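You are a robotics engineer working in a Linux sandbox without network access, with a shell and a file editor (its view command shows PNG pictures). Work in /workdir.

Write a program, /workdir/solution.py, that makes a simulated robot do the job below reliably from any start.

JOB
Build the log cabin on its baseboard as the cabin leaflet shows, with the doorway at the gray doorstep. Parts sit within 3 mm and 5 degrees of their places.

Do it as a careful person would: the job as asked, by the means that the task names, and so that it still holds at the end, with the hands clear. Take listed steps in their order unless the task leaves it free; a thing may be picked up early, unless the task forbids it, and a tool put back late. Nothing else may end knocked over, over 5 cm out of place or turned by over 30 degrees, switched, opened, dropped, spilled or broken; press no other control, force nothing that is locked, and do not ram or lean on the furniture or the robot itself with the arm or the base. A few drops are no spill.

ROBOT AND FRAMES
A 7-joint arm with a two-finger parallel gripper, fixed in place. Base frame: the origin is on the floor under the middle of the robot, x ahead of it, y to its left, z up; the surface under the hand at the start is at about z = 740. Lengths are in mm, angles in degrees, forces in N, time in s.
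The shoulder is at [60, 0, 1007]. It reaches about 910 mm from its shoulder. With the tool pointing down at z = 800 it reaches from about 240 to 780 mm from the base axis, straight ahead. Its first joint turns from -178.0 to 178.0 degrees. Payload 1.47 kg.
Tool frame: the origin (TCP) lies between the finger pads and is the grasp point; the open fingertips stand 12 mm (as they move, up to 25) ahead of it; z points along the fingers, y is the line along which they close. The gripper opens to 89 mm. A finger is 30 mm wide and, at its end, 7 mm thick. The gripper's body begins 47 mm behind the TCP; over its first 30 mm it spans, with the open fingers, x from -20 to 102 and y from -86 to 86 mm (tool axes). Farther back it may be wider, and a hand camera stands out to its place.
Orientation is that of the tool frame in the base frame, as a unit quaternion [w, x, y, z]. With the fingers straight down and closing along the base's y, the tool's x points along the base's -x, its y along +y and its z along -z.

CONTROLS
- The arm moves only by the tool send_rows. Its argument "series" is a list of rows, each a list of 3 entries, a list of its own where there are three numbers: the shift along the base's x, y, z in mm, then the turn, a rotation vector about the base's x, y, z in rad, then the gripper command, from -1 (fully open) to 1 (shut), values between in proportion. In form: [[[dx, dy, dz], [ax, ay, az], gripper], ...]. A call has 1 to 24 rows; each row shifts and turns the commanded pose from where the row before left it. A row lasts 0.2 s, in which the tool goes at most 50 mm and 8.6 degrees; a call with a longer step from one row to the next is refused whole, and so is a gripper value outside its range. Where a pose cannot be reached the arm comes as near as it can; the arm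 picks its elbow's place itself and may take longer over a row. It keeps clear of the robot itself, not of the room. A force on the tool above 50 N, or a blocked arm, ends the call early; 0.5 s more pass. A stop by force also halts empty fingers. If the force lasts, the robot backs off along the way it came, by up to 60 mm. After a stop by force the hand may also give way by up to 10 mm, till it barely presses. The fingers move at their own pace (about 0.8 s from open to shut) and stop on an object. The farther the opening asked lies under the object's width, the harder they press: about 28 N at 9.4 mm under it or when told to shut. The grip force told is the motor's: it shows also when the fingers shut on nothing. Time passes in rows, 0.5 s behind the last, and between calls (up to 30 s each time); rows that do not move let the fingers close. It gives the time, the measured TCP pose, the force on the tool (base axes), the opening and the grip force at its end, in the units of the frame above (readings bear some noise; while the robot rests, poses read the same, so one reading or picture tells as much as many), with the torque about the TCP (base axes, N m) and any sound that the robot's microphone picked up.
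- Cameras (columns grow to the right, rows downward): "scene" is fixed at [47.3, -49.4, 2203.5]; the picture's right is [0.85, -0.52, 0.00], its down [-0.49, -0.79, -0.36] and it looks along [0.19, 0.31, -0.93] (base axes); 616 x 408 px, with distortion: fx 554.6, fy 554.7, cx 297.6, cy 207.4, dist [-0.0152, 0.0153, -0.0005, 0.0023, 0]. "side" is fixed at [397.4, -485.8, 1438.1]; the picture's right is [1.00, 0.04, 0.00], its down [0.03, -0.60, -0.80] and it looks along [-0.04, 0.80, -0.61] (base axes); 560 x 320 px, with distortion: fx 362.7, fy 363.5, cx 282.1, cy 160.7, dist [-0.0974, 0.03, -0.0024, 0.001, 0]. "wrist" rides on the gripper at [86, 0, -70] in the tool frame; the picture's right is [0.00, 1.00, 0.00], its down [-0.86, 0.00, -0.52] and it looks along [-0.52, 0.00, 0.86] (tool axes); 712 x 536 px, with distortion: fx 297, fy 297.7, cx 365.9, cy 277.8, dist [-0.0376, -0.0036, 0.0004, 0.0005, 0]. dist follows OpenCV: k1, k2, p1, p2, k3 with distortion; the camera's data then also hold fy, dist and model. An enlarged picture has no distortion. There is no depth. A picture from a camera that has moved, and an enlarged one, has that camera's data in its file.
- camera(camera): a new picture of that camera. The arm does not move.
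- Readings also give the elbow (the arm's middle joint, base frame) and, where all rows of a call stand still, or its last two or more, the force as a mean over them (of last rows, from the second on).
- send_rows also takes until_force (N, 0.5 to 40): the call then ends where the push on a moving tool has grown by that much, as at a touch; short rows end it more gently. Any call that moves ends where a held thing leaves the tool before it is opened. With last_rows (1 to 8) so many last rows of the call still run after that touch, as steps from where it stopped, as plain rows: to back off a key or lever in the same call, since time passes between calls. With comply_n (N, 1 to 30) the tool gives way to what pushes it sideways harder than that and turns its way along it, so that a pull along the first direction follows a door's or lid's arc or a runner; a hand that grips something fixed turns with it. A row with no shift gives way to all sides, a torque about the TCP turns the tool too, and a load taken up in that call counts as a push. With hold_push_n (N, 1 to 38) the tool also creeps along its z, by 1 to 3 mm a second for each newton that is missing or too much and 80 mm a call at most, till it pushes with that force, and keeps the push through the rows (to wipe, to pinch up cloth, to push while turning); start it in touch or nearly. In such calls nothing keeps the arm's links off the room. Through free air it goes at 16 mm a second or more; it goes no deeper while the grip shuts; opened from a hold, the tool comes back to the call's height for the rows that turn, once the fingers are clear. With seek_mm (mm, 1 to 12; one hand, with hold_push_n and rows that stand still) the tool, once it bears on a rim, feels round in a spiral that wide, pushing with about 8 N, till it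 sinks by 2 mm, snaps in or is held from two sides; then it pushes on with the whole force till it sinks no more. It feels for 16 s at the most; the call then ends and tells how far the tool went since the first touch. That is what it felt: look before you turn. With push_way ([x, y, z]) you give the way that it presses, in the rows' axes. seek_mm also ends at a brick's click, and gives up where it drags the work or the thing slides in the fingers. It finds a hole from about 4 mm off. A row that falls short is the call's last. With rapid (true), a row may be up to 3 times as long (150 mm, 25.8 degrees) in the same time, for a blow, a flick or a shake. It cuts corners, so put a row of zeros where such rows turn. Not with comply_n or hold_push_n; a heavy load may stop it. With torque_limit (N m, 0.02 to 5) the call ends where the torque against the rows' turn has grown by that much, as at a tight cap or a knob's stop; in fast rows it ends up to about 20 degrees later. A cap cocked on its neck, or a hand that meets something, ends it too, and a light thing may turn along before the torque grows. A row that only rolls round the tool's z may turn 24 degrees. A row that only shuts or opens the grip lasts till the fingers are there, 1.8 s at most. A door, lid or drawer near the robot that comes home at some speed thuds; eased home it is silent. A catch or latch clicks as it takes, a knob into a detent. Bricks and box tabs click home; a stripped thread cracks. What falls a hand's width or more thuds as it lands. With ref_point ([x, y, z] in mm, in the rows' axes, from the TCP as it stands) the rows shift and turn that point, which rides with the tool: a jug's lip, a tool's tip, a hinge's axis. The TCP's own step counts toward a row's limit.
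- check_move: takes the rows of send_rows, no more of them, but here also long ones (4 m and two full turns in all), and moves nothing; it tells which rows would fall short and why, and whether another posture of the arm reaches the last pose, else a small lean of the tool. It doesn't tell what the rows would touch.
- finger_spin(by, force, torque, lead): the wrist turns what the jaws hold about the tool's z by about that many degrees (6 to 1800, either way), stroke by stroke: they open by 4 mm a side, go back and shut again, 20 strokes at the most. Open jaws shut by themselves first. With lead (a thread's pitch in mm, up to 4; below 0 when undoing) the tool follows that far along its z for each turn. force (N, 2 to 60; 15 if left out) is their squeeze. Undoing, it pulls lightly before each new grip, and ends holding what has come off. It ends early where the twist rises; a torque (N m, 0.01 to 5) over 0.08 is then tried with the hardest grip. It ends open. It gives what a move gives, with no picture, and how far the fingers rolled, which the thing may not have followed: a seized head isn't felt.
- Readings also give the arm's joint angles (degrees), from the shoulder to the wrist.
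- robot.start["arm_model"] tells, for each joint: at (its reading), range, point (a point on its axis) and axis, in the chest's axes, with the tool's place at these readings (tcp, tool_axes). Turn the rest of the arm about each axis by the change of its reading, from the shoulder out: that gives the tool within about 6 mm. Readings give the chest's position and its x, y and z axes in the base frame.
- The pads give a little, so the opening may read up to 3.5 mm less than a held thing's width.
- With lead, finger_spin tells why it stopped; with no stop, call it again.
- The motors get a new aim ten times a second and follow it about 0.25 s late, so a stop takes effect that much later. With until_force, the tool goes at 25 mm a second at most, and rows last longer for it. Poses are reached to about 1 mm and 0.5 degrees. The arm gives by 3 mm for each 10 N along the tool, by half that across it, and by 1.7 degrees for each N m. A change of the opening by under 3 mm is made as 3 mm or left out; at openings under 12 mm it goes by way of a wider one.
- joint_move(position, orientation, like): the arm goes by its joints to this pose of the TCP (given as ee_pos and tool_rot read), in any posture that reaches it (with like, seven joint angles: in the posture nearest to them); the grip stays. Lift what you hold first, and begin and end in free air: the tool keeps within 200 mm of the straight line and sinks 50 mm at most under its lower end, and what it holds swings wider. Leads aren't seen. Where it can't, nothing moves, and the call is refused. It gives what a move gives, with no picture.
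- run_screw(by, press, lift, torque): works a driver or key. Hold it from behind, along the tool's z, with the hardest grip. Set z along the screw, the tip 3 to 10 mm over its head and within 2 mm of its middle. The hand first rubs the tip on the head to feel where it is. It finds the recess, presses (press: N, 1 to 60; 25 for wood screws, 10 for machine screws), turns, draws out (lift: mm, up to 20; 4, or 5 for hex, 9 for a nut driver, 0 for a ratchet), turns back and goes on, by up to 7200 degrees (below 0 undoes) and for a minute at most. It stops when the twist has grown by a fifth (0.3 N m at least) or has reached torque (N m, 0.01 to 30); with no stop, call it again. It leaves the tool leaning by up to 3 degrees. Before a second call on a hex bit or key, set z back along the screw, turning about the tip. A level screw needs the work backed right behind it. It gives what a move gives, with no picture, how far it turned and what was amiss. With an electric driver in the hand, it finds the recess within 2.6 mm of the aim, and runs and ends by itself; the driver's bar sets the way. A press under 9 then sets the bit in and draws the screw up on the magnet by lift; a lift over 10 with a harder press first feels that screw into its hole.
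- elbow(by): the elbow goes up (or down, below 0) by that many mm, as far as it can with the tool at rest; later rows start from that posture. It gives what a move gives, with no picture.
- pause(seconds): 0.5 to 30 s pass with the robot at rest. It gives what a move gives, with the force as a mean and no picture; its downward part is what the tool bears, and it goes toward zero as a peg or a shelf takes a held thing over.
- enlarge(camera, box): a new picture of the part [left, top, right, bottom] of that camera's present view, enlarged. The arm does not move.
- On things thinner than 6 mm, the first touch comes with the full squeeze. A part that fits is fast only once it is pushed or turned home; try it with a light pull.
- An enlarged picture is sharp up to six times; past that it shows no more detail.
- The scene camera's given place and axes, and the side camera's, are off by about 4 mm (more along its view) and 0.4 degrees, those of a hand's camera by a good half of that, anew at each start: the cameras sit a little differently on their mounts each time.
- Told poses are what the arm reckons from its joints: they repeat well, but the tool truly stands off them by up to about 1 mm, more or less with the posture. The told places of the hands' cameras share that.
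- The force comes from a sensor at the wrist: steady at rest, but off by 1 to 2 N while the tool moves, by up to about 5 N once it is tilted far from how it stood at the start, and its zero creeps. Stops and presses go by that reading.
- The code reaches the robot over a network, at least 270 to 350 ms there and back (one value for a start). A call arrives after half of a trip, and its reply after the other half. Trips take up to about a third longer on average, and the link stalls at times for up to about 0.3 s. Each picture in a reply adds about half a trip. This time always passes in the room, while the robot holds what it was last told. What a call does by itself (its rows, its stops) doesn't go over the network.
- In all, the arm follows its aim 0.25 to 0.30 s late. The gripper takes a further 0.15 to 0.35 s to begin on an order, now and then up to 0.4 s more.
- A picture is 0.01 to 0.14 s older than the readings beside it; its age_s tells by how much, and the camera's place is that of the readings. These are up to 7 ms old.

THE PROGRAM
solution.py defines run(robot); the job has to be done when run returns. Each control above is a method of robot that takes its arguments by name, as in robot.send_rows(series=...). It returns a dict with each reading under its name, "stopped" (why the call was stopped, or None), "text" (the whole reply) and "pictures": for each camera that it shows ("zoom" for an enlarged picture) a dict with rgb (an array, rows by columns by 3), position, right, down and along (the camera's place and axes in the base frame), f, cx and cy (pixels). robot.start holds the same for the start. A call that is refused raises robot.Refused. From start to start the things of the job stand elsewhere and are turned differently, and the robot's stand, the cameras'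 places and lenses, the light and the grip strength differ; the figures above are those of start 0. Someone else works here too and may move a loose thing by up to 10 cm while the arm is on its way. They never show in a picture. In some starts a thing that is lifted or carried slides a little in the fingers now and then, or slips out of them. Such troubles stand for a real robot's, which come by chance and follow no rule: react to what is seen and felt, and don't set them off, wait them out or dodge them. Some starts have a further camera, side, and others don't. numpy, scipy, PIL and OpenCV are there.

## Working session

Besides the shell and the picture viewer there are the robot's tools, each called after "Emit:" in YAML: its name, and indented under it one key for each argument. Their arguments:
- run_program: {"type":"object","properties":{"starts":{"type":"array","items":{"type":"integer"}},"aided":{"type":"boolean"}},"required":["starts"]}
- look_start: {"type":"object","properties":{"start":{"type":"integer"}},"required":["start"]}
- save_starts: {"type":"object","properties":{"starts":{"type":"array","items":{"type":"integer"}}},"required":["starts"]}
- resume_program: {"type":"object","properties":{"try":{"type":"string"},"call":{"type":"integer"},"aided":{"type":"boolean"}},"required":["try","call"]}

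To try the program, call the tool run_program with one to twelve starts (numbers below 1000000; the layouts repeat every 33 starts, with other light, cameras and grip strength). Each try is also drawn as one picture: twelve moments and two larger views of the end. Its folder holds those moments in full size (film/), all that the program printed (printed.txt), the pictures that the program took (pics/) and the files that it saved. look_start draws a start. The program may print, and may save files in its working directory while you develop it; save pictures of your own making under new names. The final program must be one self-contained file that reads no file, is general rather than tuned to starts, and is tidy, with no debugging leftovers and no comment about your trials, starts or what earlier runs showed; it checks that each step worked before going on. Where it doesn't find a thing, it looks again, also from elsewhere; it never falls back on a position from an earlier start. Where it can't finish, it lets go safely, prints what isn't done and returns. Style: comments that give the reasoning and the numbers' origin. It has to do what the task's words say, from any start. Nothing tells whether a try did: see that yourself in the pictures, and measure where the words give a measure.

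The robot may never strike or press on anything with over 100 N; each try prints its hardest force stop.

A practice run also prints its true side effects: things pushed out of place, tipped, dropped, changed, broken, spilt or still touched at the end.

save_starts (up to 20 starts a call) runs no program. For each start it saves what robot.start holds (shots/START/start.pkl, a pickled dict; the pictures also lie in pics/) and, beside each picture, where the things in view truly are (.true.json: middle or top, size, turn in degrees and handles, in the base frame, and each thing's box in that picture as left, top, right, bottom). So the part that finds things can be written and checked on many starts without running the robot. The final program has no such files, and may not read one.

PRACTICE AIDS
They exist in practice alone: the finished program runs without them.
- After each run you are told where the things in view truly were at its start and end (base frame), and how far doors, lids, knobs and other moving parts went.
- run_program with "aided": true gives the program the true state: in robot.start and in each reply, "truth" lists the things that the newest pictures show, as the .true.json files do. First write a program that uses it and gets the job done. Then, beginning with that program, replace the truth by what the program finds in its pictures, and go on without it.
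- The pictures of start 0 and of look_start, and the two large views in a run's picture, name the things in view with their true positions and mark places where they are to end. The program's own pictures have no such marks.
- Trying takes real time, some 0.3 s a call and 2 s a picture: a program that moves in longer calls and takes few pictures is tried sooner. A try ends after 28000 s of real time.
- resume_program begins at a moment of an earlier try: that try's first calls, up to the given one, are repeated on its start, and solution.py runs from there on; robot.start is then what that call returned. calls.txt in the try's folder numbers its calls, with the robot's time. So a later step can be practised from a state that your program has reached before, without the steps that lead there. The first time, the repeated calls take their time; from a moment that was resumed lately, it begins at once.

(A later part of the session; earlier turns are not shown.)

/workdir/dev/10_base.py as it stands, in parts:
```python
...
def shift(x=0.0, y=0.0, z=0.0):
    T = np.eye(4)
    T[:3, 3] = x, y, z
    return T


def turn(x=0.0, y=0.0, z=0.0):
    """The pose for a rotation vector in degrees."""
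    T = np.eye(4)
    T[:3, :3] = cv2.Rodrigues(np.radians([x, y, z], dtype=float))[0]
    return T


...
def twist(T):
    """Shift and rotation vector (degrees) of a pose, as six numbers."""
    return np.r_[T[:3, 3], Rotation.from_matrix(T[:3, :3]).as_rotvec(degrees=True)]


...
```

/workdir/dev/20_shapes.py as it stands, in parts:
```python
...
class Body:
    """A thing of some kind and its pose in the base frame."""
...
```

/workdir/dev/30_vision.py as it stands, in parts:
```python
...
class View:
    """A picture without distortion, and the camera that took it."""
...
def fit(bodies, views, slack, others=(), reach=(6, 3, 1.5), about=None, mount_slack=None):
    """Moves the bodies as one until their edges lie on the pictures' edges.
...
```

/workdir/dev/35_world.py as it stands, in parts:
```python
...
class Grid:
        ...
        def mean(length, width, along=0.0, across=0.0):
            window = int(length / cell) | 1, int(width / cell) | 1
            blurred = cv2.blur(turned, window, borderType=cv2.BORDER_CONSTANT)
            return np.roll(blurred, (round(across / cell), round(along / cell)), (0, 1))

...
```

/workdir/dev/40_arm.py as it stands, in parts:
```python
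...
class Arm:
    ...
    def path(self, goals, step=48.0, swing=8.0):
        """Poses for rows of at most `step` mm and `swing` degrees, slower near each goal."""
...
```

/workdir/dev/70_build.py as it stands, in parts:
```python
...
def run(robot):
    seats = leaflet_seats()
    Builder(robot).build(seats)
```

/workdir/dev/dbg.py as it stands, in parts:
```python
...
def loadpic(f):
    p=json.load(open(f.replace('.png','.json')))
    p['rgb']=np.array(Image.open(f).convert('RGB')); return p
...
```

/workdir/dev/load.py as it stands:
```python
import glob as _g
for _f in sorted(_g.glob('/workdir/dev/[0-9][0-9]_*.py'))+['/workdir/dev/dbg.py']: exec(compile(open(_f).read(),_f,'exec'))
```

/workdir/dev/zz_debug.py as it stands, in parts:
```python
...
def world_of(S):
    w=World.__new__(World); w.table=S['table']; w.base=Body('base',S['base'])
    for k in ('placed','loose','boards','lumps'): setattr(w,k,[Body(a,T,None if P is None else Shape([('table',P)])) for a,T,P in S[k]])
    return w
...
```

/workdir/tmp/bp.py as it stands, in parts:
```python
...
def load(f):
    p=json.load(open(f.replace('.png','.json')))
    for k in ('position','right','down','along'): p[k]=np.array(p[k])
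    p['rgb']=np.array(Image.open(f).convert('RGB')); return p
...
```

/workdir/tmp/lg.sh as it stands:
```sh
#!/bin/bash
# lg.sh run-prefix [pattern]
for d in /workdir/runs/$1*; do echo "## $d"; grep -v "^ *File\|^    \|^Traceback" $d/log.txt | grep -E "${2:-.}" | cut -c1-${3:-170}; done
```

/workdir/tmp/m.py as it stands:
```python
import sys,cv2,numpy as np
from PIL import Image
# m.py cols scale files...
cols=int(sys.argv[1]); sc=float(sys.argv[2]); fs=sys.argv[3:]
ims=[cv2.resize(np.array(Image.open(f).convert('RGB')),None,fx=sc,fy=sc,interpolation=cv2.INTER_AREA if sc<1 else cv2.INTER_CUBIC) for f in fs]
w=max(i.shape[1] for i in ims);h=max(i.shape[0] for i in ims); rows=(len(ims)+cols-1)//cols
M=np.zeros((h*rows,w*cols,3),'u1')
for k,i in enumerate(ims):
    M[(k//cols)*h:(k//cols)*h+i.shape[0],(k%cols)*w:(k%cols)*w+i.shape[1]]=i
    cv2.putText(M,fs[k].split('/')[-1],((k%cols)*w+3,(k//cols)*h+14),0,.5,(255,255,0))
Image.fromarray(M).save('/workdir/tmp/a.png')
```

```bash
cd /workdir && ls runs/025_start1 | grep -v "^o0\|^s0"; ls runs/025_start1/film; cat runs/025_start1/printed.txt | head; tmp/lg.sh 025_start1 "." 150 | head -100
```

```text
calls.txt
film
film.png
log.txt
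pics
printed.txt
solution.py
00_0s.png
01_43s.png
02_95s.png
03_163s.png
04_257s.png
05_397s.png
06_607s.png
07_750s.png
08_925s.png
09_1141s.png
10_1405s.png
11_1688s.png
## /workdir/runs/025_start1
67 map base [409.4 373.2 756.2] yaw -42.9 pitch -0.1 roll 0.0 m 0.76 mount [-0.33, -1.29, 1.42, 0.06, 0.13, -0.06] tz 740.8 boards 2 lumps 2 {'long': 
67 fetch left end of course 1
73  examine end [136.3 393.5 759.5] yaw 127.2 pitch 0.0 roll 0.0 m 0.62
81  pick end [136.1 393.6 759.5] yaw 127.2 pitch 0.0 roll 0.0 m 0.68 hold [ 0.   0.  17.7] lean 0 open 26.4 -> 14.4
84  line_up dhold [0.01, -0.25, 0.24, -0.01, -0.06, 0.03] m 0.59 dbase [0.29, -0.24, 0.04] m 0.56
   h 0.2 True
95 == left end of course 1 off 0.31 [-0.7  0.1 -0.6  0.2  0.  -0. ] m 0.62 t 167
95 fetch right end of course 1
101  examine end [157.3 436.5 759.5] yaw 138.3 pitch 0.0 roll -0.0 m 0.55
109  pick end [156.8 436.3 759.5] yaw 138.3 pitch 0.0 roll -0.0 m 0.67 hold [ 0.   0.  17.7] lean 0 open 26.4 -> 14.4
112  line_up dhold [0.42, -0.24, -0.5, -0.0, 0.65, -0.17] m 0.61 dbase [-0.64, -0.66, -0.11] m 0.55
   h 0.1 True
124 == right end of course 1 off 0.30 [-0.7  0.1 -0.6 -0.1  0.  -0.1] m 0.61 t 213
124 fetch back long of course 2
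131  examine long [132.6 578.9 759.5] yaw 138.3 pitch 0.0 roll 0.0 m 0.58
139  pick long [132.2 578.7 759.5] yaw 138.2 pitch 0.0 roll 0.0 m 0.63 hold [-7.   0.  17.7] lean 0 open 26.4 -> 14.4
143  line_up dhold [-0.09, -0.29, -0.59, -0.0, 0.37, -0.07] m 0.71 dbase [0.86, -0.74, 0.04] m 0.77
   h 0.5 True
154 == back long of course 2 off 0.27 [-0.8  0.   0.3 -0.2  0.   0.3] m 0.78 t 266
154 fetch left door of course 2
166  examine door [566.6 -97.3 750.5] yaw 142.9 pitch -0.0 roll 0.0 m 0.57
174  pick door [565.8 -97.  750.5] yaw 142.8 pitch -0.0 roll 0.0 m 0.52 hold [31.   0.  17.7] lean 0 open 26.4 -> 14.4
177  line_up dhold [0.15, -0.33, -0.71, -0.01, 0.24, -0.1] m 0.63 dbase [-0.16, 0.72, 0.14] m 0.70
   h 5.6 True
183  line_up dhold [0.05, 0.02, -0.3, -0.0, -0.21, 0.03] m 0.62 dbase [0.08, -0.0, 0.01] m 0.78
   h 0.9 True
194 == left door of course 2 off 0.25 [ 0.5 -0.5  0.1 -0.   0.5  0.2] m 0.73 t 335
194 fetch right door of course 2
201  examine door [321.3 564.9 759.5] yaw -131.7 pitch -0.0 roll -0.0 m 0.70
210  pick door [320.7 564.5 759.5] yaw -131.7 pitch -0.0 roll -0.0 m 0.50 hold [13.  -0.  17.7] lean 0 open 26.4 -> 14.4
217  put door [243.7 487.9 759.3] yaw -44.6 pitch -0.1 roll 0.0 m 0.50
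226  examine door [243.3 488.2 759.5] yaw -44.5 pitch -0.0 roll -0.0 m 0.58
234  pick door [243.8 487.9 759.5] yaw -44.5 pitch -0.0 roll -0.0 m 0.58 hold [13.   0.  17.7] lean 0 open 26.4 -> 14.4
237  line_up dhold [0.26, -0.15, -0.69, 0.0, 0.57, -0.09] m 0.63 dbase [-0.32, 0.17, 0.08] m 0.79
   h 0.7 True
248 == right door of course 2 off 0.17 [-0.5  0.2  0.  -0.   0.4 -0.1] m 0.69 t 422
248 fetch left end of course 3
254  examine end [187.  469.8 759.5] yaw 138.3 pitch 0.0 roll 0.0 m 0.55
262  pick end [186.9 469.9 759.5] yaw 138.3 pitch 0.0 roll 0.0 m 0.68 hold [ 0.   0.  17.7] lean 0 open 26.4 -> 14.4
265  line_up dhold [0.02, -0.24, -0.54, -0.01, 0.48, 0.07] m 0.54 dbase [0.45, -0.7, -0.04] m 0.54
   h -0.3 True
277 == left end of course 3 off 0.51 [-1.4 -0.3 -0.7  0.3  0.1  0.3] m 0.68 t 469
277 fetch right end of course 3
284  examine end [ 48.  533.6 759.5] yaw 138.2 pitch -0.0 roll -0.0 m 0.54
292  pick end [ 47.7 533.3 759.5] yaw 138.0 pitch -0.0 roll -0.0 m 0.65 hold [ 0.   0.  17.7] lean 0 open 26.4 -> 14.4
295  line_up dhold [0.62, -0.26, -0.36, -0.01, 0.26, -0.03] m 0.61 dbase [-0.84, -0.54, -0.06] m 0.54
   h 0.3 True
307 == right end of course 3 off 0.26 [-0.8  0.2 -0.   0.   0.1 -0. ] m 0.73 t 519
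307 fetch back long of course 4
317  examine long [162.4 612.4 759.5] yaw 138.3 pitch 0.0 roll 0.0 m 0.60
325  pick long [161.8 612.3 759.5] yaw 138.1 pitch 0.0 roll 0.0 m 0.64 hold [-7.   0.  17.7] lean 0 open 26.4 -> 14.4
329  line_up dhold [0.15, -0.11, -0.13, 0.0, -0.04, -0.12] m 0.69 dbase [0.64, -1.1, -0.14] m 0.55
   h 4.1 True
335  line_up dhold [0.05, -0.02, -0.09, 0.0, -0.53, -0.04] m 0.70 dbase [-0.3, 0.25, 0.07] m 0.56
   h 0.6 True
346 == back long of course 4 off 0.36 [-0.9 -0.2  0.6 -0.1 -0.  -0.3] m 0.78 t 585
346 fetch left door of course 4
353  examine door [328.4 483.1 748. ] yaw 49.8 pitch -0.0 roll 90.0 m 0.73
361  pick door [328.3 483.  748. ] yaw 50.0 pitch -0.0 roll 90.0 m 0.77 hold [-2.1 -0.  23.3] lean 45 open 87.0 -> 74.7
369  put door [601.5 -75.6 757.1] yaw 46.1 pitch -0.3 roll 90.0 m 0.77
375  examine door [612.8 -86.2 750.5] yaw 46.8 pitch -0.0 roll 0.0 m 0.68
383  pick door [613.  -86.1 750.5] yaw 46.8 pitch -0.0 roll 0.0 m 0.64 hold [13.  -0.  25.7] lean 0 open 26.4 -> 14.4
387  line_up dhold [0.83, -0.24, 0.42, -0.0, -2.2, -0.04] m 0.57 dbase [0.34, 0.95, 0.41] m 0.73
   h 0.7 True
401 == left door of course 4 off 0.35 [-0.2 -1.   0.1 -0.   0.4  0.8] m 0.73 t 679
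401 fetch right door of course 4
408  examine door [737.8  27.2 748. ] yaw -114.5 pitch -0.0 roll 90.0 m 0.67
416  pick door [737.5  26.5 748. ] yaw -114.5 pitch -0.0 roll 90.0 m 0.50 hold [13.  -0.  20.3] lean 0 open 31.5 -> 19.6
424  put door [599.7 -75.1 756.5] yaw 46.2 pitch 0.2 roll 90.2 m 0.50
430  examine door [608.8 -84.8 750.5] yaw 46.5 pitch -0.0 roll 0.0 m 0.69
438  pick door [608.6 -84.5 750.5] yaw 46.2 pitch -0.0 roll 0.0 m 0.76 hold [22.3 -0.  30.8] lean 20 open 26.4 -> 14.4
444  line_up dhold [-0.34, -0.16, -0.24, -0.01, 0.34, 0.03] m 0.69 dbase [-0.54, -0.57, 0.41] m 0.64
   h 0.9 True
455 == right door of course 4 off 0.41 [-1.1 -0.2  0.4 -0.   0.3 -0.2] m 0.73 t 773
455 fetch left end of course 5
464  examine end [ 77.9 567.2 759.5] yaw 138.3 pitch -0.0 roll 0.0 m 0.57
473  pick end [ 77.8 567.  759.5] yaw 138.0 pitch 0.0 roll 0.0 m 0.64 hold [ 0.   0.  17.7] lean 0 open 26.4 -> 14.4
476  line_up dhold [0.4, -0.23, -0.28, -0.01, 0.51, -0.12] m 0.58 dbase [0.06, -0.67, 0.19] m 0.57
   h 4.7 True
482  line_up dhold [-0.0, 0.03, -0.01, -0.01, 0.0, -0.06] m 0.60 dbase [0.05, 0.45, -0.14] m 0.61
   h 0.3 True
494 == left end of course 5 off 0.26 [-0.7 -0.3 -0.2  0.2  0.1 -0.1] m 0.72 t 835
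494 fetch right end of course 5
503  examine end [-14.4 467.9 748. ] yaw 129.9 pitch -0.0 roll 90.0 m 0.62
511  pick end [-14.6 467.8 748. ] yaw 129.7 pitch -0.0 roll 90.0 m 0.77 hold [29.2 -0.  32. ] lean 15 open 31.5 -> 19.6
519  put end [609.6 -67.9 757.4] yaw 46.3 pitch -0.1 roll 90.0 m 0.77
527  examine end [618.7 -77.4 750.5] yaw 41.9 pitch -0.0 roll 0.0 m 0.67
535  pick end [618.7 -77.1 750.5] yaw 41.8 pitch -0.0 roll 0.0 m 0.65 hold [ 0.  -0.  25.7] lean 0 open 26.4 -> 14.4
538  line_up dhold [0.6, -0.24, -0.45, 0.01, 0.6, -0.02] m 0.61 dbase [-0.82, -0.35, -0.04] m 0.60
   h 0.1 True
549 == right end of course 5 off 0.84 [-2.4  0.6 -0.4 -0.  -0.  -0.2] m 0.72 t 927
557  pick end [468.5 326.4 810.2] yaw 47.3 pitch 0.0 roll 0.0 m 0.44 hold [ 0.   0.  17.7] lean 0 open 26.4 -> 14.4
561  line_up dhold [0.93, -0.24, -0.35, -0.0, 0.33, 0.01] m 0.60 dbase [-0.6, -0.57, -0.24] m 0.57
   h 0.3 True
572 == right end of course 5 off 0.35 [-0.9 -0.  -0.6  0.1  0.1 -0.1] m 0.70 t 964
572 fetch back long of course 6
579  examine long [192.4 645.8 759.5] yaw 138.3 pitch 0.0 roll 0.0 m 0.63
587  pick long [191.7 645.7 759.5] yaw 138.0 pitch 0.0 roll 0.0 m 0.67 hold [-7.   0.  17.7] lean 0 open 26.4 -> 14.4
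   ! 588 send_rows stopped in row 7: the held thing left the tool; the commanded pose is now the measured one [0.0, 0.2, -0.8]
```

View /workdir/runs/025_start1/film.png

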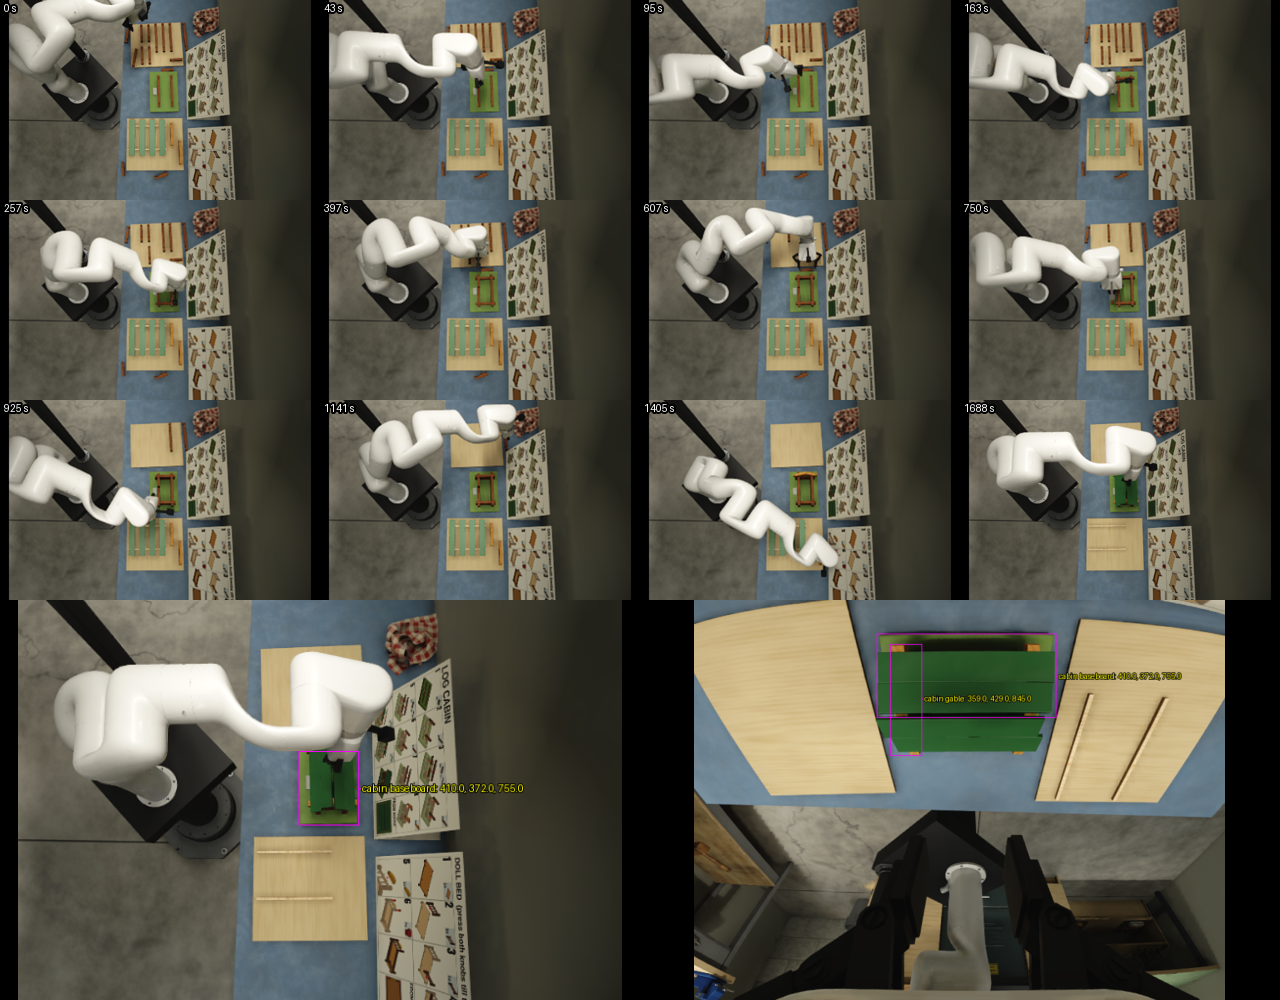

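```bash
cd /workdir && tmp/lg.sh 025_start1 "." 170 | sed -n 99,135p; tmp/lg.sh 025_start5 "==|  h |TROUBLE|!|slat" 150
```

```text
587  pick long [191.7 645.7 759.5] yaw 138.0 pitch 0.0 roll 0.0 m 0.67 hold [-7.   0.  17.7] lean 0 open 26.4 -> 14.4
   ! 588 send_rows stopped in row 7: the held thing left the tool; the commanded pose is now the measured one [0.0, 0.2, -0.8]
588  line_up dhold [0.0, 0.0, 0.0, 0.0, 0.0, 0.0] m 0.67 dbase [-0.0, 0.0, -0.0] m 0.67
TROUBLE stopped in row 7: the held thing left the tool; the commanded pose is now the measured one
  resurvey {'long': 2, 'end': 0, 'slat': 4, 'door': 0, 'gable': 2} ['long [225.8 599.7 756.9] yaw 103.3 pitch -0.0 roll 90.0 m 0.77']
621 fetch back long of course 6
628  examine long [225.8 599.7 756.9] yaw 103.3 pitch 0.0 roll 90.0 m 0.66
636  pick long [225.7 600.1 756.9] yaw 103.3 pitch 0.0 roll 90.0 m 0.62 hold [-7.   0.  20.3] lean 0 open 31.5 -> 19.6
643  put long [ 90.8 400.1 757. ] yaw -41.7 pitch -0.1 roll 89.8 m 0.62
649  examine long [ 81.9 392.4 750.5] yaw 138.4 pitch 0.0 roll -0.0 m 0.55
658  pick long [ 81.6 392.4 750.5] yaw 138.3 pitch 0.0 roll -0.0 m 0.68 hold [-7.  -0.  25.7] lean 0 open 26.4 -> 14.4
663  line_up dhold [0.63, 0.03, 0.38, 0.01, -0.15, -0.22] m 0.70 dbase [0.95, -1.41, -0.34] m 0.56
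   h 0.0 True
675 == back long of course 6 off 0.27 [-0.6 -0.5  0.1 -0.2  0.1 -0.3] m 0.77 t 1133
675 fetch front long of course 6
682  examine long [250.4 719.4 748. ] yaw 140.4 pitch 0.0 roll 90.0 m 0.63
690  pick long [251.4 719.2 748. ] yaw 140.4 pitch 0.0 roll 90.0 m 0.48 hold [-23.    0.4  35.7] lean 18 open 29.5 -> 20.0
700  put long [625.9 -51.1 756.4] yaw 46.3 pitch -0.3 roll 90.1 m 0.48
706  examine long [633.8 -57.8 750.5] yaw 45.5 pitch -0.0 roll 0.0 m 0.62
715  pick long [633.7 -57.5 750.5] yaw 45.4 pitch -0.0 roll 0.0 m 0.64 hold [-7.  -0.  25.7] lean 0 open 26.4 -> 14.4
718  line_up dhold [0.88, -0.2, -0.73, 0.01, 0.41, -0.06] m 0.55 dbase [0.42, 0.21, -0.04] m 0.72
   h 3.5 True
724  line_up dhold [0.09, -0.02, -0.25, 0.0, -0.71, -0.0] m 0.57 dbase [-0.08, -0.04, -0.04] m 0.73
   h 0.3 True
735 == front long of course 6 off 0.27 [-0.7 -0.3 -0.1 -0.1  0.1 -0.2] m 0.74 t 1240
735 fetch left gable of course 7
746  examine gable [618.9 228.2 775.3] yaw 136.4 pitch 0.0 roll 0.0 m 0.64
754  pick gable [619.3 228.2 775.3] yaw 136.0 pitch 0.0 roll 0.0 m 0.71 hold [-0.  -0.  28.2] lean 0 open 26.4 -> 14.4
757  line_up dhold [-4.99, -0.23, 0.77, 0.0, 7.74, -0.08] m 0.50 dbase [0.18, -0.44, 0.01] m 0.53
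   h 9.7 True
764  line_up dhold [0.05, -0.03, -0.13, 0.01, 0.27, -0.03] m 0.26 dbase [-0.18, 0.8, -0.09] m 0.58
   h 6.7 True
770  line_up dhold [-9.88, 0.07, 0.38, 0.01, 0.77, -0.01] m 0.37 dbase [0.26, 0.04, 0.05] m 0.54
   h 9.9 True
TROUBLE the left gable of course 7 doesn't go in
780  put gable [228.9 444.8 784.7] yaw -135.1 pitch 0.4 roll 0.4 m 0.37
780 fetch left gable of course 7
## /workdir/runs/025_start5
57 map base [388.7 404.  755.7] yaw -49.0 pitch -0.0 roll -0.0 m 0.71 mount [3.06, 1.95, 1.67, -0.39, -0.05, 0.02] tz 740.2 boards 2 lumps 2 {'long': 
   h 0.3 True
87 == left end of course 1 off 0.32 [-0.5  0.8  0.1 -0.   0.   0.2] m 0.64 t 156
   h -0.4 True
119 == right end of course 1 off 0.25 [-0.7  0.2  0.2 -0.  -0.1 -0.2] m 0.64 t 208
   h 0.2 True
149 == back long of course 2 off 0.49 [-0.5  1.1  0.8 -0.3 -0.  -0.1] m 0.77 t 263
   h -0.2 True
180 == left door of course 2 off 0.31 [-0.8 -0.2  0.5  0.   0.5 -0. ] m 0.72 t 317
   h 0.0 True
215 == right door of course 2 off 0.33 [-0.1  1.   0.2 -0.   0.5 -0.2] m 0.71 t 375
   h 4.2 True
   h 0.2 True
252 == left end of course 3 off 0.26 [-0.6 -0.3  0.4  0.2 -0.1 -0. ] m 0.74 t 436
   h 4.3 True
   h 0.0 True
290 == right end of course 3 off 0.15 [-0.3 -0.   0.3  0.  -0.   0.3] m 0.74 t 499
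   h 0.2 True
321 == back long of course 4 off 0.16 [-0.4  0.2 -0.2 -0.4 -0.1 -0.1] m 0.77 t 556
   h 0.0 True
362 == left door of course 4 off 0.44 [-0.6 -1.1  0.4  0.   0.5  0.4] m 0.74 t 623
   h -0.2 True
398 == right door of course 4 off 0.48 [-0.6  1.2  0.6 -0.   0.4 -0.1] m 0.73 t 689
   h 3.9 True
   h 0.0 True
437 == left end of course 5 off 0.24 [-0.3 -0.2  0.6  0.1 -0.1 -0. ] m 0.73 t 754
   h 4.4 True
   h 0.8 True
474 == right end of course 5 off 0.32 [-0.8  0.3  0.5  0.1 -0.  -0.2] m 0.74 t 818
   h 0.7 True
505 == back long of course 6 off 0.26 [-0.5 -0.3  0.5 -0.1 -0.1 -0.3] m 0.78 t 874
   h -0.1 True
533 == front long of course 6 off 0.37 [ 0.7  0.5  0.7 -0.4 -0.   0.2] m 0.76 t 928
   h 0.0 True
561 == left gable of course 7 off 0.25 [-0.7 -0.3  0.2  0.  -0.2 -0.2] m 0.58 t 977
   h -0.1 True
589 == right gable of course 7 off 0.10 [-0.2 -0.2  0.1  0.  -0.1 -0.1] m 0.56 t 1025
589 fetch lower back slat
595  examine slat [439.6  86.6 761.1] yaw 134.9 pitch 0.0 roll -0.0 m 0.49
603  pick slat [439.2  86.1 761.1] yaw 134.9 pitch 0.0 roll -0.0 m 0.70 hold [-12.    0.   23.6] lean 0 open 44.6 -> 32.8
   h 1.5 True
617 == lower back slat off 0.39 [ 0.1  1.1  0.4 -0.6  0.  -0.2] m 0.74 t 1074
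617 fetch lower front slat
624  examine slat [479.9 126.8 761.1] yaw 134.9 pitch 0.0 roll -0.0 m 0.51
632  pick slat [479.5 126.6 761.1] yaw 134.9 pitch -0.0 roll -0.0 m 0.71 hold [-12.    0.   23.6] lean 0 open 44.6 -> 32.8
   ! 638 send_rows stopped in row 14: the held thing left the tool; the commanded pose is now the measured one [-0.4, 0.1, -0.1]
   h -0.2 True
TROUBLE the slat slipped out
  resurvey {'long': 0, 'end': 0, 'slat': 2, 'door': 0, 'gable': 0} []
675 fetch lower front slat
681  examine slat [520.2 167.  761.1] yaw 135.0 pitch -0.0 roll -0.0 m 0.51
689  pick slat [520.3 167.3 761.1] yaw 134.8 pitch 0.0 roll -0.0 m 0.72 hold [-12.    0.   23.6] lean 0 open 44.6 -> 32.8
   h 6.9 True
   h 7.5 True
   h 7.6 True
TROUBLE the lower front slat doesn't go in
715  put slat [155.5 471.9 753.4] yaw 45.2 pitch -0.1 roll -0.0 m 0.73
  resurvey {'long': 0, 'end': 0, 'slat': 2, 'door': 0, 'gable': 0} []
749 fetch lower front slat
755  examine slat [156.7 470.8 751.6] yaw 45.0 pitch 0.0 roll 0.0 m 0.64
763  pick slat [156.9 471.2 751.6] yaw 45.3 pitch 0.0 roll 0.0 m 0.69 hold [-12.    0.   23.6] lean 0 open 44.6 -> 32.8
   h 5.1 True
   h 6.9 True
   h 7.0 True
TROUBLE the lower front slat doesn't go in
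788  put slat [154.4 471.  752.8] yaw 44.9 pitch -0.0 roll -0.0 m 0.71
  resurvey {'long': 0, 'end': 0, 'slat': 2, 'door': 0, 'gable': 0} []
826 fetch lower front slat
833  examine slat [154.6 470.3 751.6] yaw 45.0 pitch 0.0 roll 0.0 m 0.61
841  pick slat [154.9 470.8 751.6] yaw 45.3 pitch 0.0 roll 0.0 m 0.71 hold [-12.    0.   23.6] lean 0 open 44.6 -> 32.8
   h 6.5 True
   h 6.9 True
   h 6.9 True
TROUBLE the lower front slat doesn't go in
866  put slat [155.4 470.3 752.3] yaw 45.3 pitch 0.0 roll -0.1 m 0.72
  resurvey {'long': 0, 'end': 0, 'slat': 2, 'door': 0, 'gable': 0} []
900 fetch lower front slat
906  examine slat [155.5 470.1 751.6] yaw 45.5 pitch 0.0 roll 0.0 m 0.67
914  pick slat [155.6 470.5 751.6] yaw 45.7 pitch 0.0 roll 0.0 m 0.68 hold [-12.    0.   23.6] lean 0 open 44.6 -> 32.8
   h 5.1 True
   h 6.6 True
   h 6.9 True
TROUBLE the lower front slat doesn't go in
939  put slat [155.7 472.4 751.9] yaw 45.0 pitch 0.1 roll 0.1 m 0.72
  resurvey {'long': 0, 'end': 0, 'slat': 2, 'door': 0, 'gable': 0} []
975 fetch lower front slat
982  examine slat [155.8 471.5 751.6] yaw 45.2 pitch 0.0 roll 0.0 m 0.66
990  pick slat [156.  472.  751.6] yaw 45.5 pitch 0.0 roll 0.0 m 0.69 hold [-12.    0.   23.6] lean 0 open 44.6 -> 32.8
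   h 5.1 True
   h 5.6 True
   h 7.0 True
TROUBLE the lower front slat doesn't go in
<run_path>.Trouble: the lower front slat doesn't go in
```

```bash
cd /workdir && grep -c "left the tool" runs/0*/log.txt; sed -n 858,900p runs/025_start1/calls.txt | cut -c1-220
```

```text
runs/012_start0/log.txt:0
runs/013_start0/log.txt:0
runs/014_start0/log.txt:0
runs/015_start0/log.txt:0
runs/016_start0/log.txt:0
runs/016_start4/log.txt:0
runs/017_start0/log.txt:0
runs/017_start1/log.txt:0
runs/017_start28/log.txt:0
runs/017_start5/log.txt:0
runs/018_start1/log.txt:0
runs/019_start1/log.txt:0
runs/020_start28/log.txt:0
runs/021_start28/log.txt:0
runs/022_start28/log.txt:0
runs/023_start28/log.txt:0
runs/024_start31/log.txt:0
runs/025_start1/log.txt:4
runs/025_start25/log.txt:0
runs/025_start28/log.txt:0
runs/025_start5/log.txt:1
858 1442.4 s pause
859 1442.7 s enlarge
860 1444.7 s send_rows
861 1448.2 s send_rows
862 1449.5 s pause
863 1449.8 s enlarge
864 1452.0 s send_rows
865 1454.6 s send_rows
866 1456.4 s send_rows
867 1457.5 s send_rows
868 1460.2 s send_rows
869 1461.5 s pause
870 1462.8 s pause
871 1463.1 s enlarge
872 1465.5 s send_rows
873 1466.8 s pause
874 1467.1 s enlarge
875 1469.1 s send_rows
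876 1472.6 s send_rows
877 1473.9 s pause
878 1474.1 s enlarge
879 1475.6 s send_rows
880 1478.2 s send_rows
881 1480.0 s send_rows
882 1481.2 s send_rows
883 1483.9 s send_rows
884 1485.2 s pause
885 1485.4 s enlarge
886 1487.8 s send_rows
887 1489.1 s pause
888 1490.4 s pause
889 1490.7 s enlarge
890 1492.7 s send_rows
891 1496.2 s send_rows
892 1497.5 s pause
893 1497.7 s enlarge
894 1499.2 s send_rows
895 1501.8 s send_rows
896 1503.7 s send_rows
897 1505.7 s send_rows
898 1511.8 s send_rows
899 1513.9 s send_rows
900 1515.2 s pause
```

```bash
cd /workdir && ls runs/025_start1/pics | tail -30; tmp/lg.sh 025_start2 "TROUBLE|!|resurvey|shove|GONE" 200
```

```text
922_zoom.json
922_zoom.png
926_zoom.json
926_zoom.png
934_zoom.json
934_zoom.png
937_zoom.json
937_zoom.png
941_zoom.json
941_zoom.png
949_zoom.json
949_zoom.png
953_zoom.json
953_zoom.png
957_zoom.json
957_zoom.png
965_zoom.json
965_zoom.png
973_zoom.json
973_zoom.png
976_zoom.json
976_zoom.png
980_zoom.json
980_zoom.png
983_zoom.json
983_zoom.png
987_zoom.json
987_zoom.png
996_zoom.json
996_zoom.png
## /workdir/runs/025_start25
TROUBLE the long isn't where it was seen
512  examine GONE long [221.7 730.6 758.8] yaw 136.4 pitch 0.0 roll 0.0 m 0.02
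TROUBLE no long is to be seen
  resurvey {'long': 0, 'end': 1, 'slat': 4, 'door': 1, 'gable': 2} ['door [220.7 594.9 758.8] yaw -46.9 pitch 0.0 roll -0.0 m 0.74']
TROUBLE no long is to be seen
  resurvey {'long': 0, 'end': 1, 'slat': 4, 'door': 1, 'gable': 2} []
TROUBLE no long is to be seen
  resurvey {'long': 0, 'end': 1, 'slat': 4, 'door': 1, 'gable': 2} []
TROUBLE no long is to be seen
  resurvey {'long': 0, 'end': 1, 'slat': 4, 'door': 1, 'gable': 2} []
TROUBLE no long is to be seen
## /workdir/runs/025_start28
TROUBLE the right end of course 5 doesn't go in
TROUBLE the fingers shut to 0 mm on the gable
TROUBLE the fingers shut to 0 mm on the gable
TROUBLE the fingers shut to 0 mm on the gable
  resurvey {'long': 0, 'end': 0, 'slat': 4, 'door': 0, 'gable': 1} []
TROUBLE the fingers shut to 0 mm on the gable
  resurvey {'long': 0, 'end': 0, 'slat': 4, 'door': 0, 'gable': 1} []
TROUBLE the fingers shut to 0 mm on the gable
  resurvey {'long': 0, 'end': 0, 'slat': 4, 'door': 0, 'gable': 1} []
TROUBLE the fingers shut to 0 mm on the gable
```

```bash
cd /workdir && ls runs/025_start1/pics | grep png | awk -F_ '$1>735 && $1<900' | tr '\n' ' '; grep -n "enlarge" runs/025_start1/calls.txt | awk '{print $1}' | cut -d: -f1 | awk '$1>735' | tr '\n' ' '
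```

```text
736_zoom.png 741_zoom.png 745_zoom.png 762_zoom.png 765_zoom.png 770_zoom.png 778_zoom.png 784_zoom.png 792_zoom.png 795_zoom.png 801_zoom.png 806_zoom.png 810_zoom.png 818_zoom.png 825_zoom.png 831_zoom.png 844_zoom.png 847_zoom.png 851_zoom.png 859_zoom.png 865_zoom.png 871_zoom.png 880_zoom.png 886_zoom.png 889_zoom.png 892_zoom.png 896_zoom.png 741 746 750 757 764 770 783 786 790 797 803 809 818 824 827 830 834 841 849 852 856 859 863 871 874 878 885 889 893 901 909 912 916 919 923 931 939 942 945 949 953 960 968 971 974 977 981 988 996 999 
```

```bash
cd /workdir && cat >> dev/dbg.py <<'EOF'
def picfile(run,n):
    calls=[int(l.split()[0]) for l in open('/workdir/runs/%s/calls.txt'%run) if l.strip().endswith('enlarge')]
    fs=sorted(glob.glob('/workdir/runs/%s/pics/*_zoom.png'%run),key=lambda f:int(os.path.basename(f).split('_')[0]))
    return fs[calls[-len(fs):].index(n)] if len(fs)<=len(calls) else fs[calls.index(n)]
EOF
cat > tmp/p.py <<'EOF'
# p.py run cols scale call-numbers -> tmp/a.png
import sys,subprocess
exec(open('/workdir/dev/load.py').read())
subprocess.run(['python3','/workdir/tmp/m.py',sys.argv[2],sys.argv[3]]+[picfile(sys.argv[1],int(n)) for n in sys.argv[4:]])
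EOF
python3 - <<'EOF'
import glob
print(len(glob.glob('/workdir/runs/025_start1/pics/*_zoom.png')), sum(l.strip().endswith('enlarge') for l in open('/workdir/runs/025_start1/calls.txt')))
EOF
python3 tmp/p.py 025_start1 3 0.7 863 871 878 757 764 770 988 996 999
```

```text
189 189
```

View /workdir/tmp/a.png

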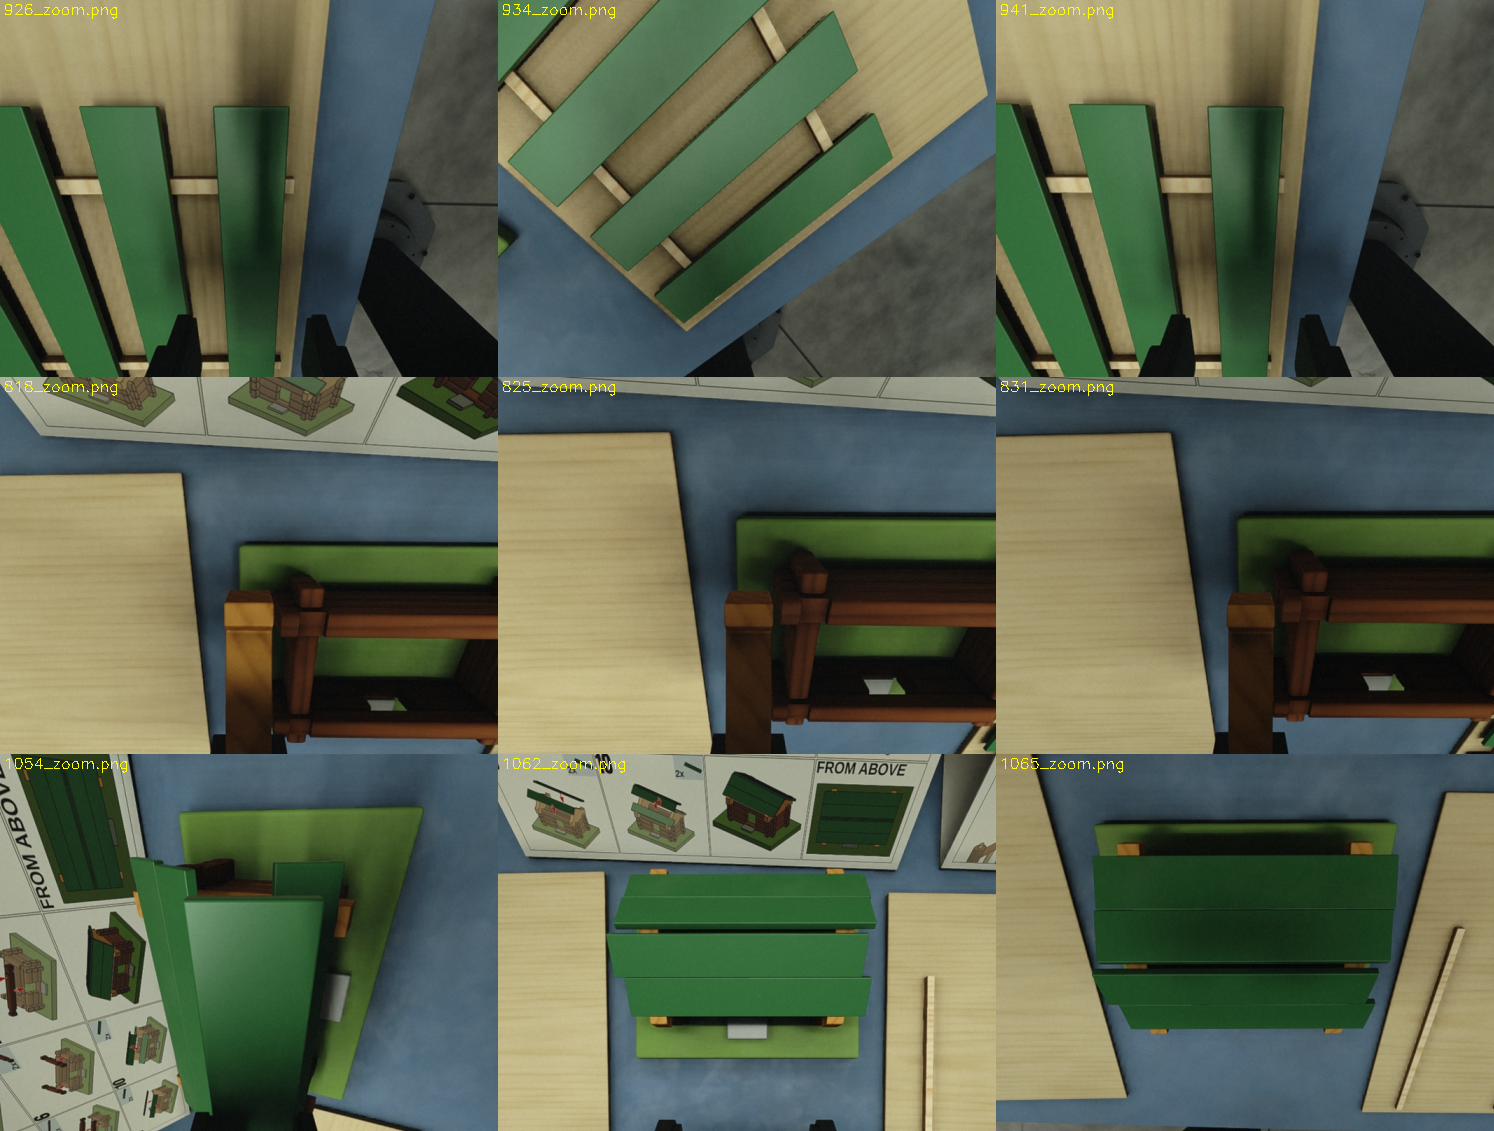

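```bash
cd /workdir && cat > tmp/st.py <<'EOF'
import re,glob,sys,numpy as np
np.set_printoptions(precision=2,suppress=True,linewidth=200)
rows=[]
for f in sorted(sum([glob.glob('/workdir/runs/%s*/log.txt'%p) for p in sys.argv[1:]],[])):
    seat=None;first=None;n=0
    for l in open(f):
        if ' fetch ' in l: seat=l.split('fetch ')[1].strip(); tries=[]
        m=re.match(r'(\d+)  line_up dhold \[(.*?)\] m (\S+) dbase \[(.*?)\] m (\S+)',l)
        if m:
            dh=np.array(eval(m[2])); db=np.array(eval(m[4])); tries.append([dh,db,None]); n+=1
            if abs(dh[0])>2.5 or abs(dh[4])>2 or abs(dh[2])>2: print(f.split('/')[-2],m[1],seat,dh,m[3])
        if l.startswith('   h ') and tries: tries[-1][2]=float(l.split()[1])
        m=re.match(r'\d+ == (.*) off (\S+) \[(.*?)\]',l)
        if m and tries:
            off=np.array([float(x) for x in m[3].split()]); rows.append((f.split('/')[-2],seat,tries,off)); tries=[]
    print(f,n,'line_ups')
for key in ('left end','right end','back long','front long','left door','right door','left gable','right gable'):
    R=[r for r in rows if r[1].startswith(key)]
    if not R: continue
    print(key,len(R),'miss %.2f'%np.mean([len(r[2])>1 for r in R]),'dbase',np.mean([r[2][0][1] for r in R],0),'sd',np.std([r[2][0][1] for r in R],0),'dhold',np.mean([r[2][0][0] for r in R],0)[[0,1,2,4]],'off',np.mean([r[3] for r in R],0)[[0,1,2,5]],'sd',np.std([r[3] for r in R],0)[[0,1,2,5]])
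EOF
python3 tmp/st.py 016 017 025
```

```text
/workdir/runs/016_start0/log.txt 16 line_ups
/workdir/runs/016_start4/log.txt 2 line_ups
/workdir/runs/017_start0/log.txt 27 line_ups
/workdir/runs/017_start1/log.txt 0 line_ups
017_start28 162 left door of course 2 [ 0.03  0.08 -0.21 -0.02  2.11  0.05] 0.70
/workdir/runs/017_start28/log.txt 9 line_ups
/workdir/runs/017_start5/log.txt 11 line_ups
025_start1 387 left door of course 4 [ 0.83 -0.24  0.42 -0.   -2.2  -0.04] 0.57
025_start1 757 left gable of course 7 [-4.99 -0.23  0.77  0.    7.74 -0.08] 0.50
025_start1 770 left gable of course 7 [-9.88  0.07  0.38  0.01  0.77 -0.01] 0.37
025_start1 988 upper front slat [ 7.27 -0.35 -1.15  0.02 -0.31  0.06] 0.35
/workdir/runs/025_start1/log.txt 31 line_ups
/workdir/runs/025_start25/log.txt 19 line_ups
025_start28 444 right end of course 5 [-0.75  0.16 -0.57  0.   -3.38  0.08] 0.70
/workdir/runs/025_start28/log.txt 19 line_ups
/workdir/runs/025_start5/log.txt 37 line_ups
left end 23 miss 0.22 dbase [ 0.43 -0.5   0.02] sd [0.27 0.27 0.1 ] dhold [ 0.02  0.13 -0.23  0.22] off [-0.56  0.1   0.04  0.06] sd [0.36 0.46 0.38 0.19]
right end 24 miss 0.12 dbase [-0.61 -0.51 -0.04] sd [0.22 0.19 0.08] dhold [ 0.21  0.12 -0.25  0.19] off [-0.59  0.19 -0.09 -0.02] sd [0.49 0.35 0.37 0.21]
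back long 22 miss 0.23 dbase [ 0.23 -0.75 -0.05] sd [0.31 0.27 0.14] dhold [ 0.3   0.2  -0.33  0.14] off [-0.1  -0.17  0.44 -0.08] sd [0.52 0.75 0.65 0.32]
front long 4 miss 0.50 dbase [-0.01  0.28 -0.03] sd [0.26 0.06 0.06] dhold [ 0.63  0.16 -0.85  0.01] off [ 0.17 -0.25  0.5  -0.02] sd [0.58 0.5  0.37 0.23]
left door 16 miss 0.06 dbase [0.09 0.52 0.05] sd [0.31 0.45 0.2 ] dhold [ 0.2   0.13 -0.25  0.29] off [-0.44 -0.37  0.21  0.16] sd [0.76 0.52 0.27 0.36]
right door 14 miss 0.14 dbase [-0.6   0.04  0.06] sd [0.31 0.3  0.18] dhold [ 0.18  0.16 -0.26  0.26] off [-0.59  0.49  0.34 -0.11] sd [0.45 0.45 0.34 0.16]
left gable 4 miss 0.25 dbase [ 0.19 -0.47  0.04] sd [0.29 0.09 0.04] dhold [ 0.51  0.11 -0.54  0.3 ] off [-0.53 -0.02 -0.1   0.1 ] sd [0.4  0.33 0.37 0.22]
right gable 3 miss 0.00 dbase [-0.74 -0.4  -0.  ] sd [0.11 0.08 0.06] dhold [ 0.56  0.19 -0.43  0.19] off [-0.53 -0.07 -0.27 -0.07] sd [0.25 0.12 0.29 0.05]
```

```bash
cd /workdir && cat > tmp/t20.py <<'EOF'
exec(open('/workdir/dev/load.py').read())
import re,sys
rows={}
for run in sys.argv[1:]:
    S=None
    for l in open('runs/%s/log.txt'%run):
        m=re.match(r'(\d+) fetch (.*)',l)
        if m: S=pickle.load(open('runs/%s/s%04d.pkl'%(run,int(m[1])),'rb')); seat=m[2]; first=True
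        m=re.match(r'(\d+)  line_up dhold \[(.*?)\]',l)
        if m and first:
            first=False
            try: v=View(loadpic(picfile(run,int(m[1]))),14.4,S['mount'],S['cast'])
            except ValueError: continue
            out=[]
            for slack in ([3,3,.01,.01,.01,.7],[3,3,1.5,.01,.01,.7],[3,3,1.5,.3,.3,.7]):
                w=world_of(S); b0=w.base.T.copy()
                fit(w.cabin,[v],slack,[],(4,2,1.2))
                out.append(twist(inv(b0)@w.base.T))
            rows.setdefault(' '.join(seat.split()[:2]),[]).append(out)
for k,r in rows.items():
    r=np.array(r); print(k,len(r))
    for j in range(3): print('   ',r[:,j].mean(0),r[:,j].std(0)[:3])
EOF
python3 tmp/t20.py 025_start1 025_start5 025_start25 025_start28
```

```text
left end 12
    [ 0.37 -0.49 -0.   -0.   -0.    0.02] [0.19 0.24 0.  ]
    [ 0.41 -0.71 -1.73 -0.    0.   -0.01] [0.26 0.28 1.21]
    [ 0.35 -0.6  -0.85 -0.38 -0.04 -0.04] [0.17 0.26 0.53]
right end 13
    [-0.54 -0.51 -0.   -0.   -0.   -0.05] [0.23 0.21 0.  ]
    [-0.48 -0.71 -0.82 -0.   -0.   -0.01] [0.32 0.37 1.19]
    [-0.44 -0.64 -0.52 -0.16 -0.12  0.03] [0.19 0.33 0.7 ]
back long 12
    [ 0.38 -0.77  0.    0.   -0.   -0.1 ] [0.31 0.29 0.  ]
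    [ 0.35 -0.66  0.19  0.   -0.   -0.1 ] [0.3  0.38 0.54]
    [ 0.32 -0.47  0.69  0.35 -0.19 -0.04] [0.29 0.26 0.29]
left door 8
    [0.03 0.63 0.   0.   0.   0.12] [0.31 0.46 0.  ]
    [-0.02  0.52  0.24  0.   -0.    0.09] [0.31 0.39 0.31]
    [ 0.21  0.33  0.87  0.14 -0.46 -0.  ] [0.46 0.49 0.72]
right door 8
    [-0.5  -0.11 -0.    0.    0.    0.11] [0.33 0.27 0.  ]
    [-0.43 -0.17  0.09  0.    0.    0.12] [0.31 0.43 0.41]
    [-0.56 -0.26  0.4   0.16  0.3   0.21] [0.25 0.32 0.49]
front long 3
    [ 0.01  0.28  0.   -0.    0.   -0.02] [0.3  0.05 0.  ]
    [-0.02  0.2   0.21  0.   -0.   -0.04] [0.33 0.03 0.13]
    [-0.08  0.23  0.17  0.    0.   -0.07] [0.41 0.11 0.15]
left gable 4
    [ 0.14 -0.46 -0.   -0.   -0.    0.04] [0.17 0.09 0.  ]
    [ 0.25 -0.58 -0.86  0.   -0.    0.03] [0.14 0.1  0.78]
    [ 0.32 -0.54 -0.59 -0.01 -0.29  0.05] [0.18 0.08 0.06]
right gable 2
    [-0.68 -0.39 -0.    0.   -0.    0.01] [0.06 0.09 0.  ]
    [-0.75 -0.44 -0.24  0.   -0.    0.  ] [0.03 0.02 0.38]
    [-0.74 -0.44 -0.48  0.1  -0.1   0.02] [0.13 0.02 0.18]
lower back 2
    [ 0.18  0.06  0.    0.    0.   -0.09] [0.08 0.36 0.  ]
    [ 0.22  0.08  0.67  0.   -0.   -0.08] [0.1  0.52 0.96]
    [ 0.21  0.25  1.06  0.35  0.02 -0.07] [0.18 0.47 0.73]
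lower front 7
    [-0.11 -0.87  0.   -0.    0.   -0.03] [0.14 2.86 0.  ]
    [-0.28 -2.28  2.97 -0.    0.   -0.02] [0.22 2.08 1.85]
    [-0.26 -2.11  2.97  0.05  0.31  0.06] [0.24 2.53 2.47]
upper back 1
    [ 0.22 -0.68 -0.   -0.    0.01 -0.08] [0. 0. 0.]
    [ 0.29 -0.9  -0.84 -0.    0.   -0.08] [0. 0. 0.]
    [ 0.16 -0.79  0.05 -0.79  0.24 -0.07] [0. 0. 0.]
upper front 1
    [ 0.36 -0.12  0.01 -0.01  0.   -0.03] [0. 0. 0.]
    [ 0.42 -0.33  0.86 -0.01  0.   -0.06] [0. 0. 0.]
    [ 0.4  -0.4   0.7  -0.3   0.05 -0.04] [0. 0. 0.]
```

```bash
cd /workdir && cat > tmp/t21.py <<'EOF'
exec(open('/workdir/dev/load.py').read())
import re,sys
for run in sys.argv[1:]:
    S=None
    calls=[int(l.split()[0]) for l in open('/workdir/runs/%s/calls.txt'%run) if l.strip().endswith('enlarge')]
    for l in open('runs/%s/log.txt'%run):
        m=re.match(r'(\d+) fetch (.*)',l)
        if m: S=pickle.load(open('runs/%s/s%04d.pkl'%(run,int(m[1])),'rb'))
        m=re.match(r'(\d+)  examine (slat|long) \[(.*?)\] yaw (\S+) pitch \S+ roll (\S+)',l)
        if m and abs(float(m[5]))<5:
            k=calls.index(int(m[1]))
            vs=[View(loadpic(picfile(run,c)),40,S['mount'],S['cast']) for c in calls[k-1:k+1]]
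            w=world_of(S); p=[float(x) for x in m[3].split()]
            b=Body(m[2],shift(*p)@turn(z=float(m[4]))); T0=b.T.copy()
            others=[o for o in w.loose if np.linalg.norm(o.middle-b.middle)>10]
            fit([b],vs,[3,3,3,.01,.01,2],others,(4,2,1.2))
            bd=min(w.boards,key=lambda o:np.linalg.norm(o.middle-b.middle)); B0=bd.T.copy()
            fit([bd],vs,[3,3,3,.01,.01,1],others+[b],(4,2,1.2))
            print(run,m[1],m[2],'z over table %.1f'%(p[2]-w.table[2,3]),'dz %.2f'%(b.T-T0)[2,3],'m %.2f'%b.match,'board dz %.2f'%(bd.T-B0)[2,3])
EOF
python3 tmp/t21.py 025_start1 025_start5 017_start0
```

```text
025_start1 131 long z over table 18.7 dz 0.40 m 0.59 board dz 0.21
025_start1 317 long z over table 18.7 dz 0.24 m 0.61 board dz -0.39
025_start1 579 long z over table 18.7 dz 0.42 m 0.62 board dz -0.32
025_start1 649 long z over table 9.7 dz 0.07 m 0.55 board dz -0.93
025_start1 706 long z over table 9.7 dz -0.62 m 0.67 board dz -1.25
025_start1 859 slat z over table 20.8 dz -0.00 m 0.52 board dz -0.39
025_start1 874 slat z over table 20.8 dz -0.49 m 0.52 board dz -0.73
025_start1 889 slat z over table 20.8 dz -0.72 m 0.51 board dz -0.78
025_start1 919 slat z over table 20.8 dz -0.60 m 0.54 board dz -0.32
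025_start1 949 slat z over table 20.8 dz -0.49 m 0.54 board dz -0.01
025_start1 977 slat z over table 20.8 dz -0.68 m 0.53 board dz -0.20
025_start5 125 long z over table 18.8 dz 0.54 m 0.61 board dz 0.22
025_start5 297 long z over table 18.8 dz 0.76 m 0.62 board dz 0.21
025_start5 481 long z over table 18.8 dz 0.36 m 0.62 board dz -0.29
025_start5 511 long z over table 18.8 dz 0.58 m 0.65 board dz 0.51
025_start5 595 slat z over table 20.9 dz -0.24 m 0.49 board dz -0.85
025_start5 624 slat z over table 20.9 dz -0.19 m 0.51 board dz -0.22
025_start5 681 slat z over table 20.9 dz -0.17 m 0.51 board dz -0.29
025_start5 755 slat z over table 11.4 dz 1.74 m 0.73 board dz -0.18
025_start5 833 slat z over table 11.4 dz 1.84 m 0.73 board dz -0.09
025_start5 906 slat z over table 11.4 dz 1.60 m 0.73 board dz -0.31
025_start5 982 slat z over table 11.4 dz 1.64 m 0.72 board dz -0.29
017_start0 124 long z over table 18.8 dz 0.43 m 0.60 board dz -0.35
017_start0 271 long z over table 18.8 dz 0.19 m 0.65 board dz 0.66
017_start0 415 long z over table 18.8 dz 0.26 m 0.65 board dz -0.64
017_start0 444 long z over table 18.8 dz 0.11 m 0.63 board dz -0.45
017_start0 538 slat z over table 20.9 dz -0.40 m 0.52 board dz -0.79
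017_start0 567 slat z over table 20.9 dz 0.08 m 0.53 board dz 0.19
017_start0 636 slat z over table 20.9 dz -0.41 m 0.54 board dz -0.27
017_start0 709 slat z over table 11.4 dz 1.45 m 0.75 board dz -0.92
017_start0 730 slat z over table 11.4 dz 0.53 m 0.72 board dz -1.16
```

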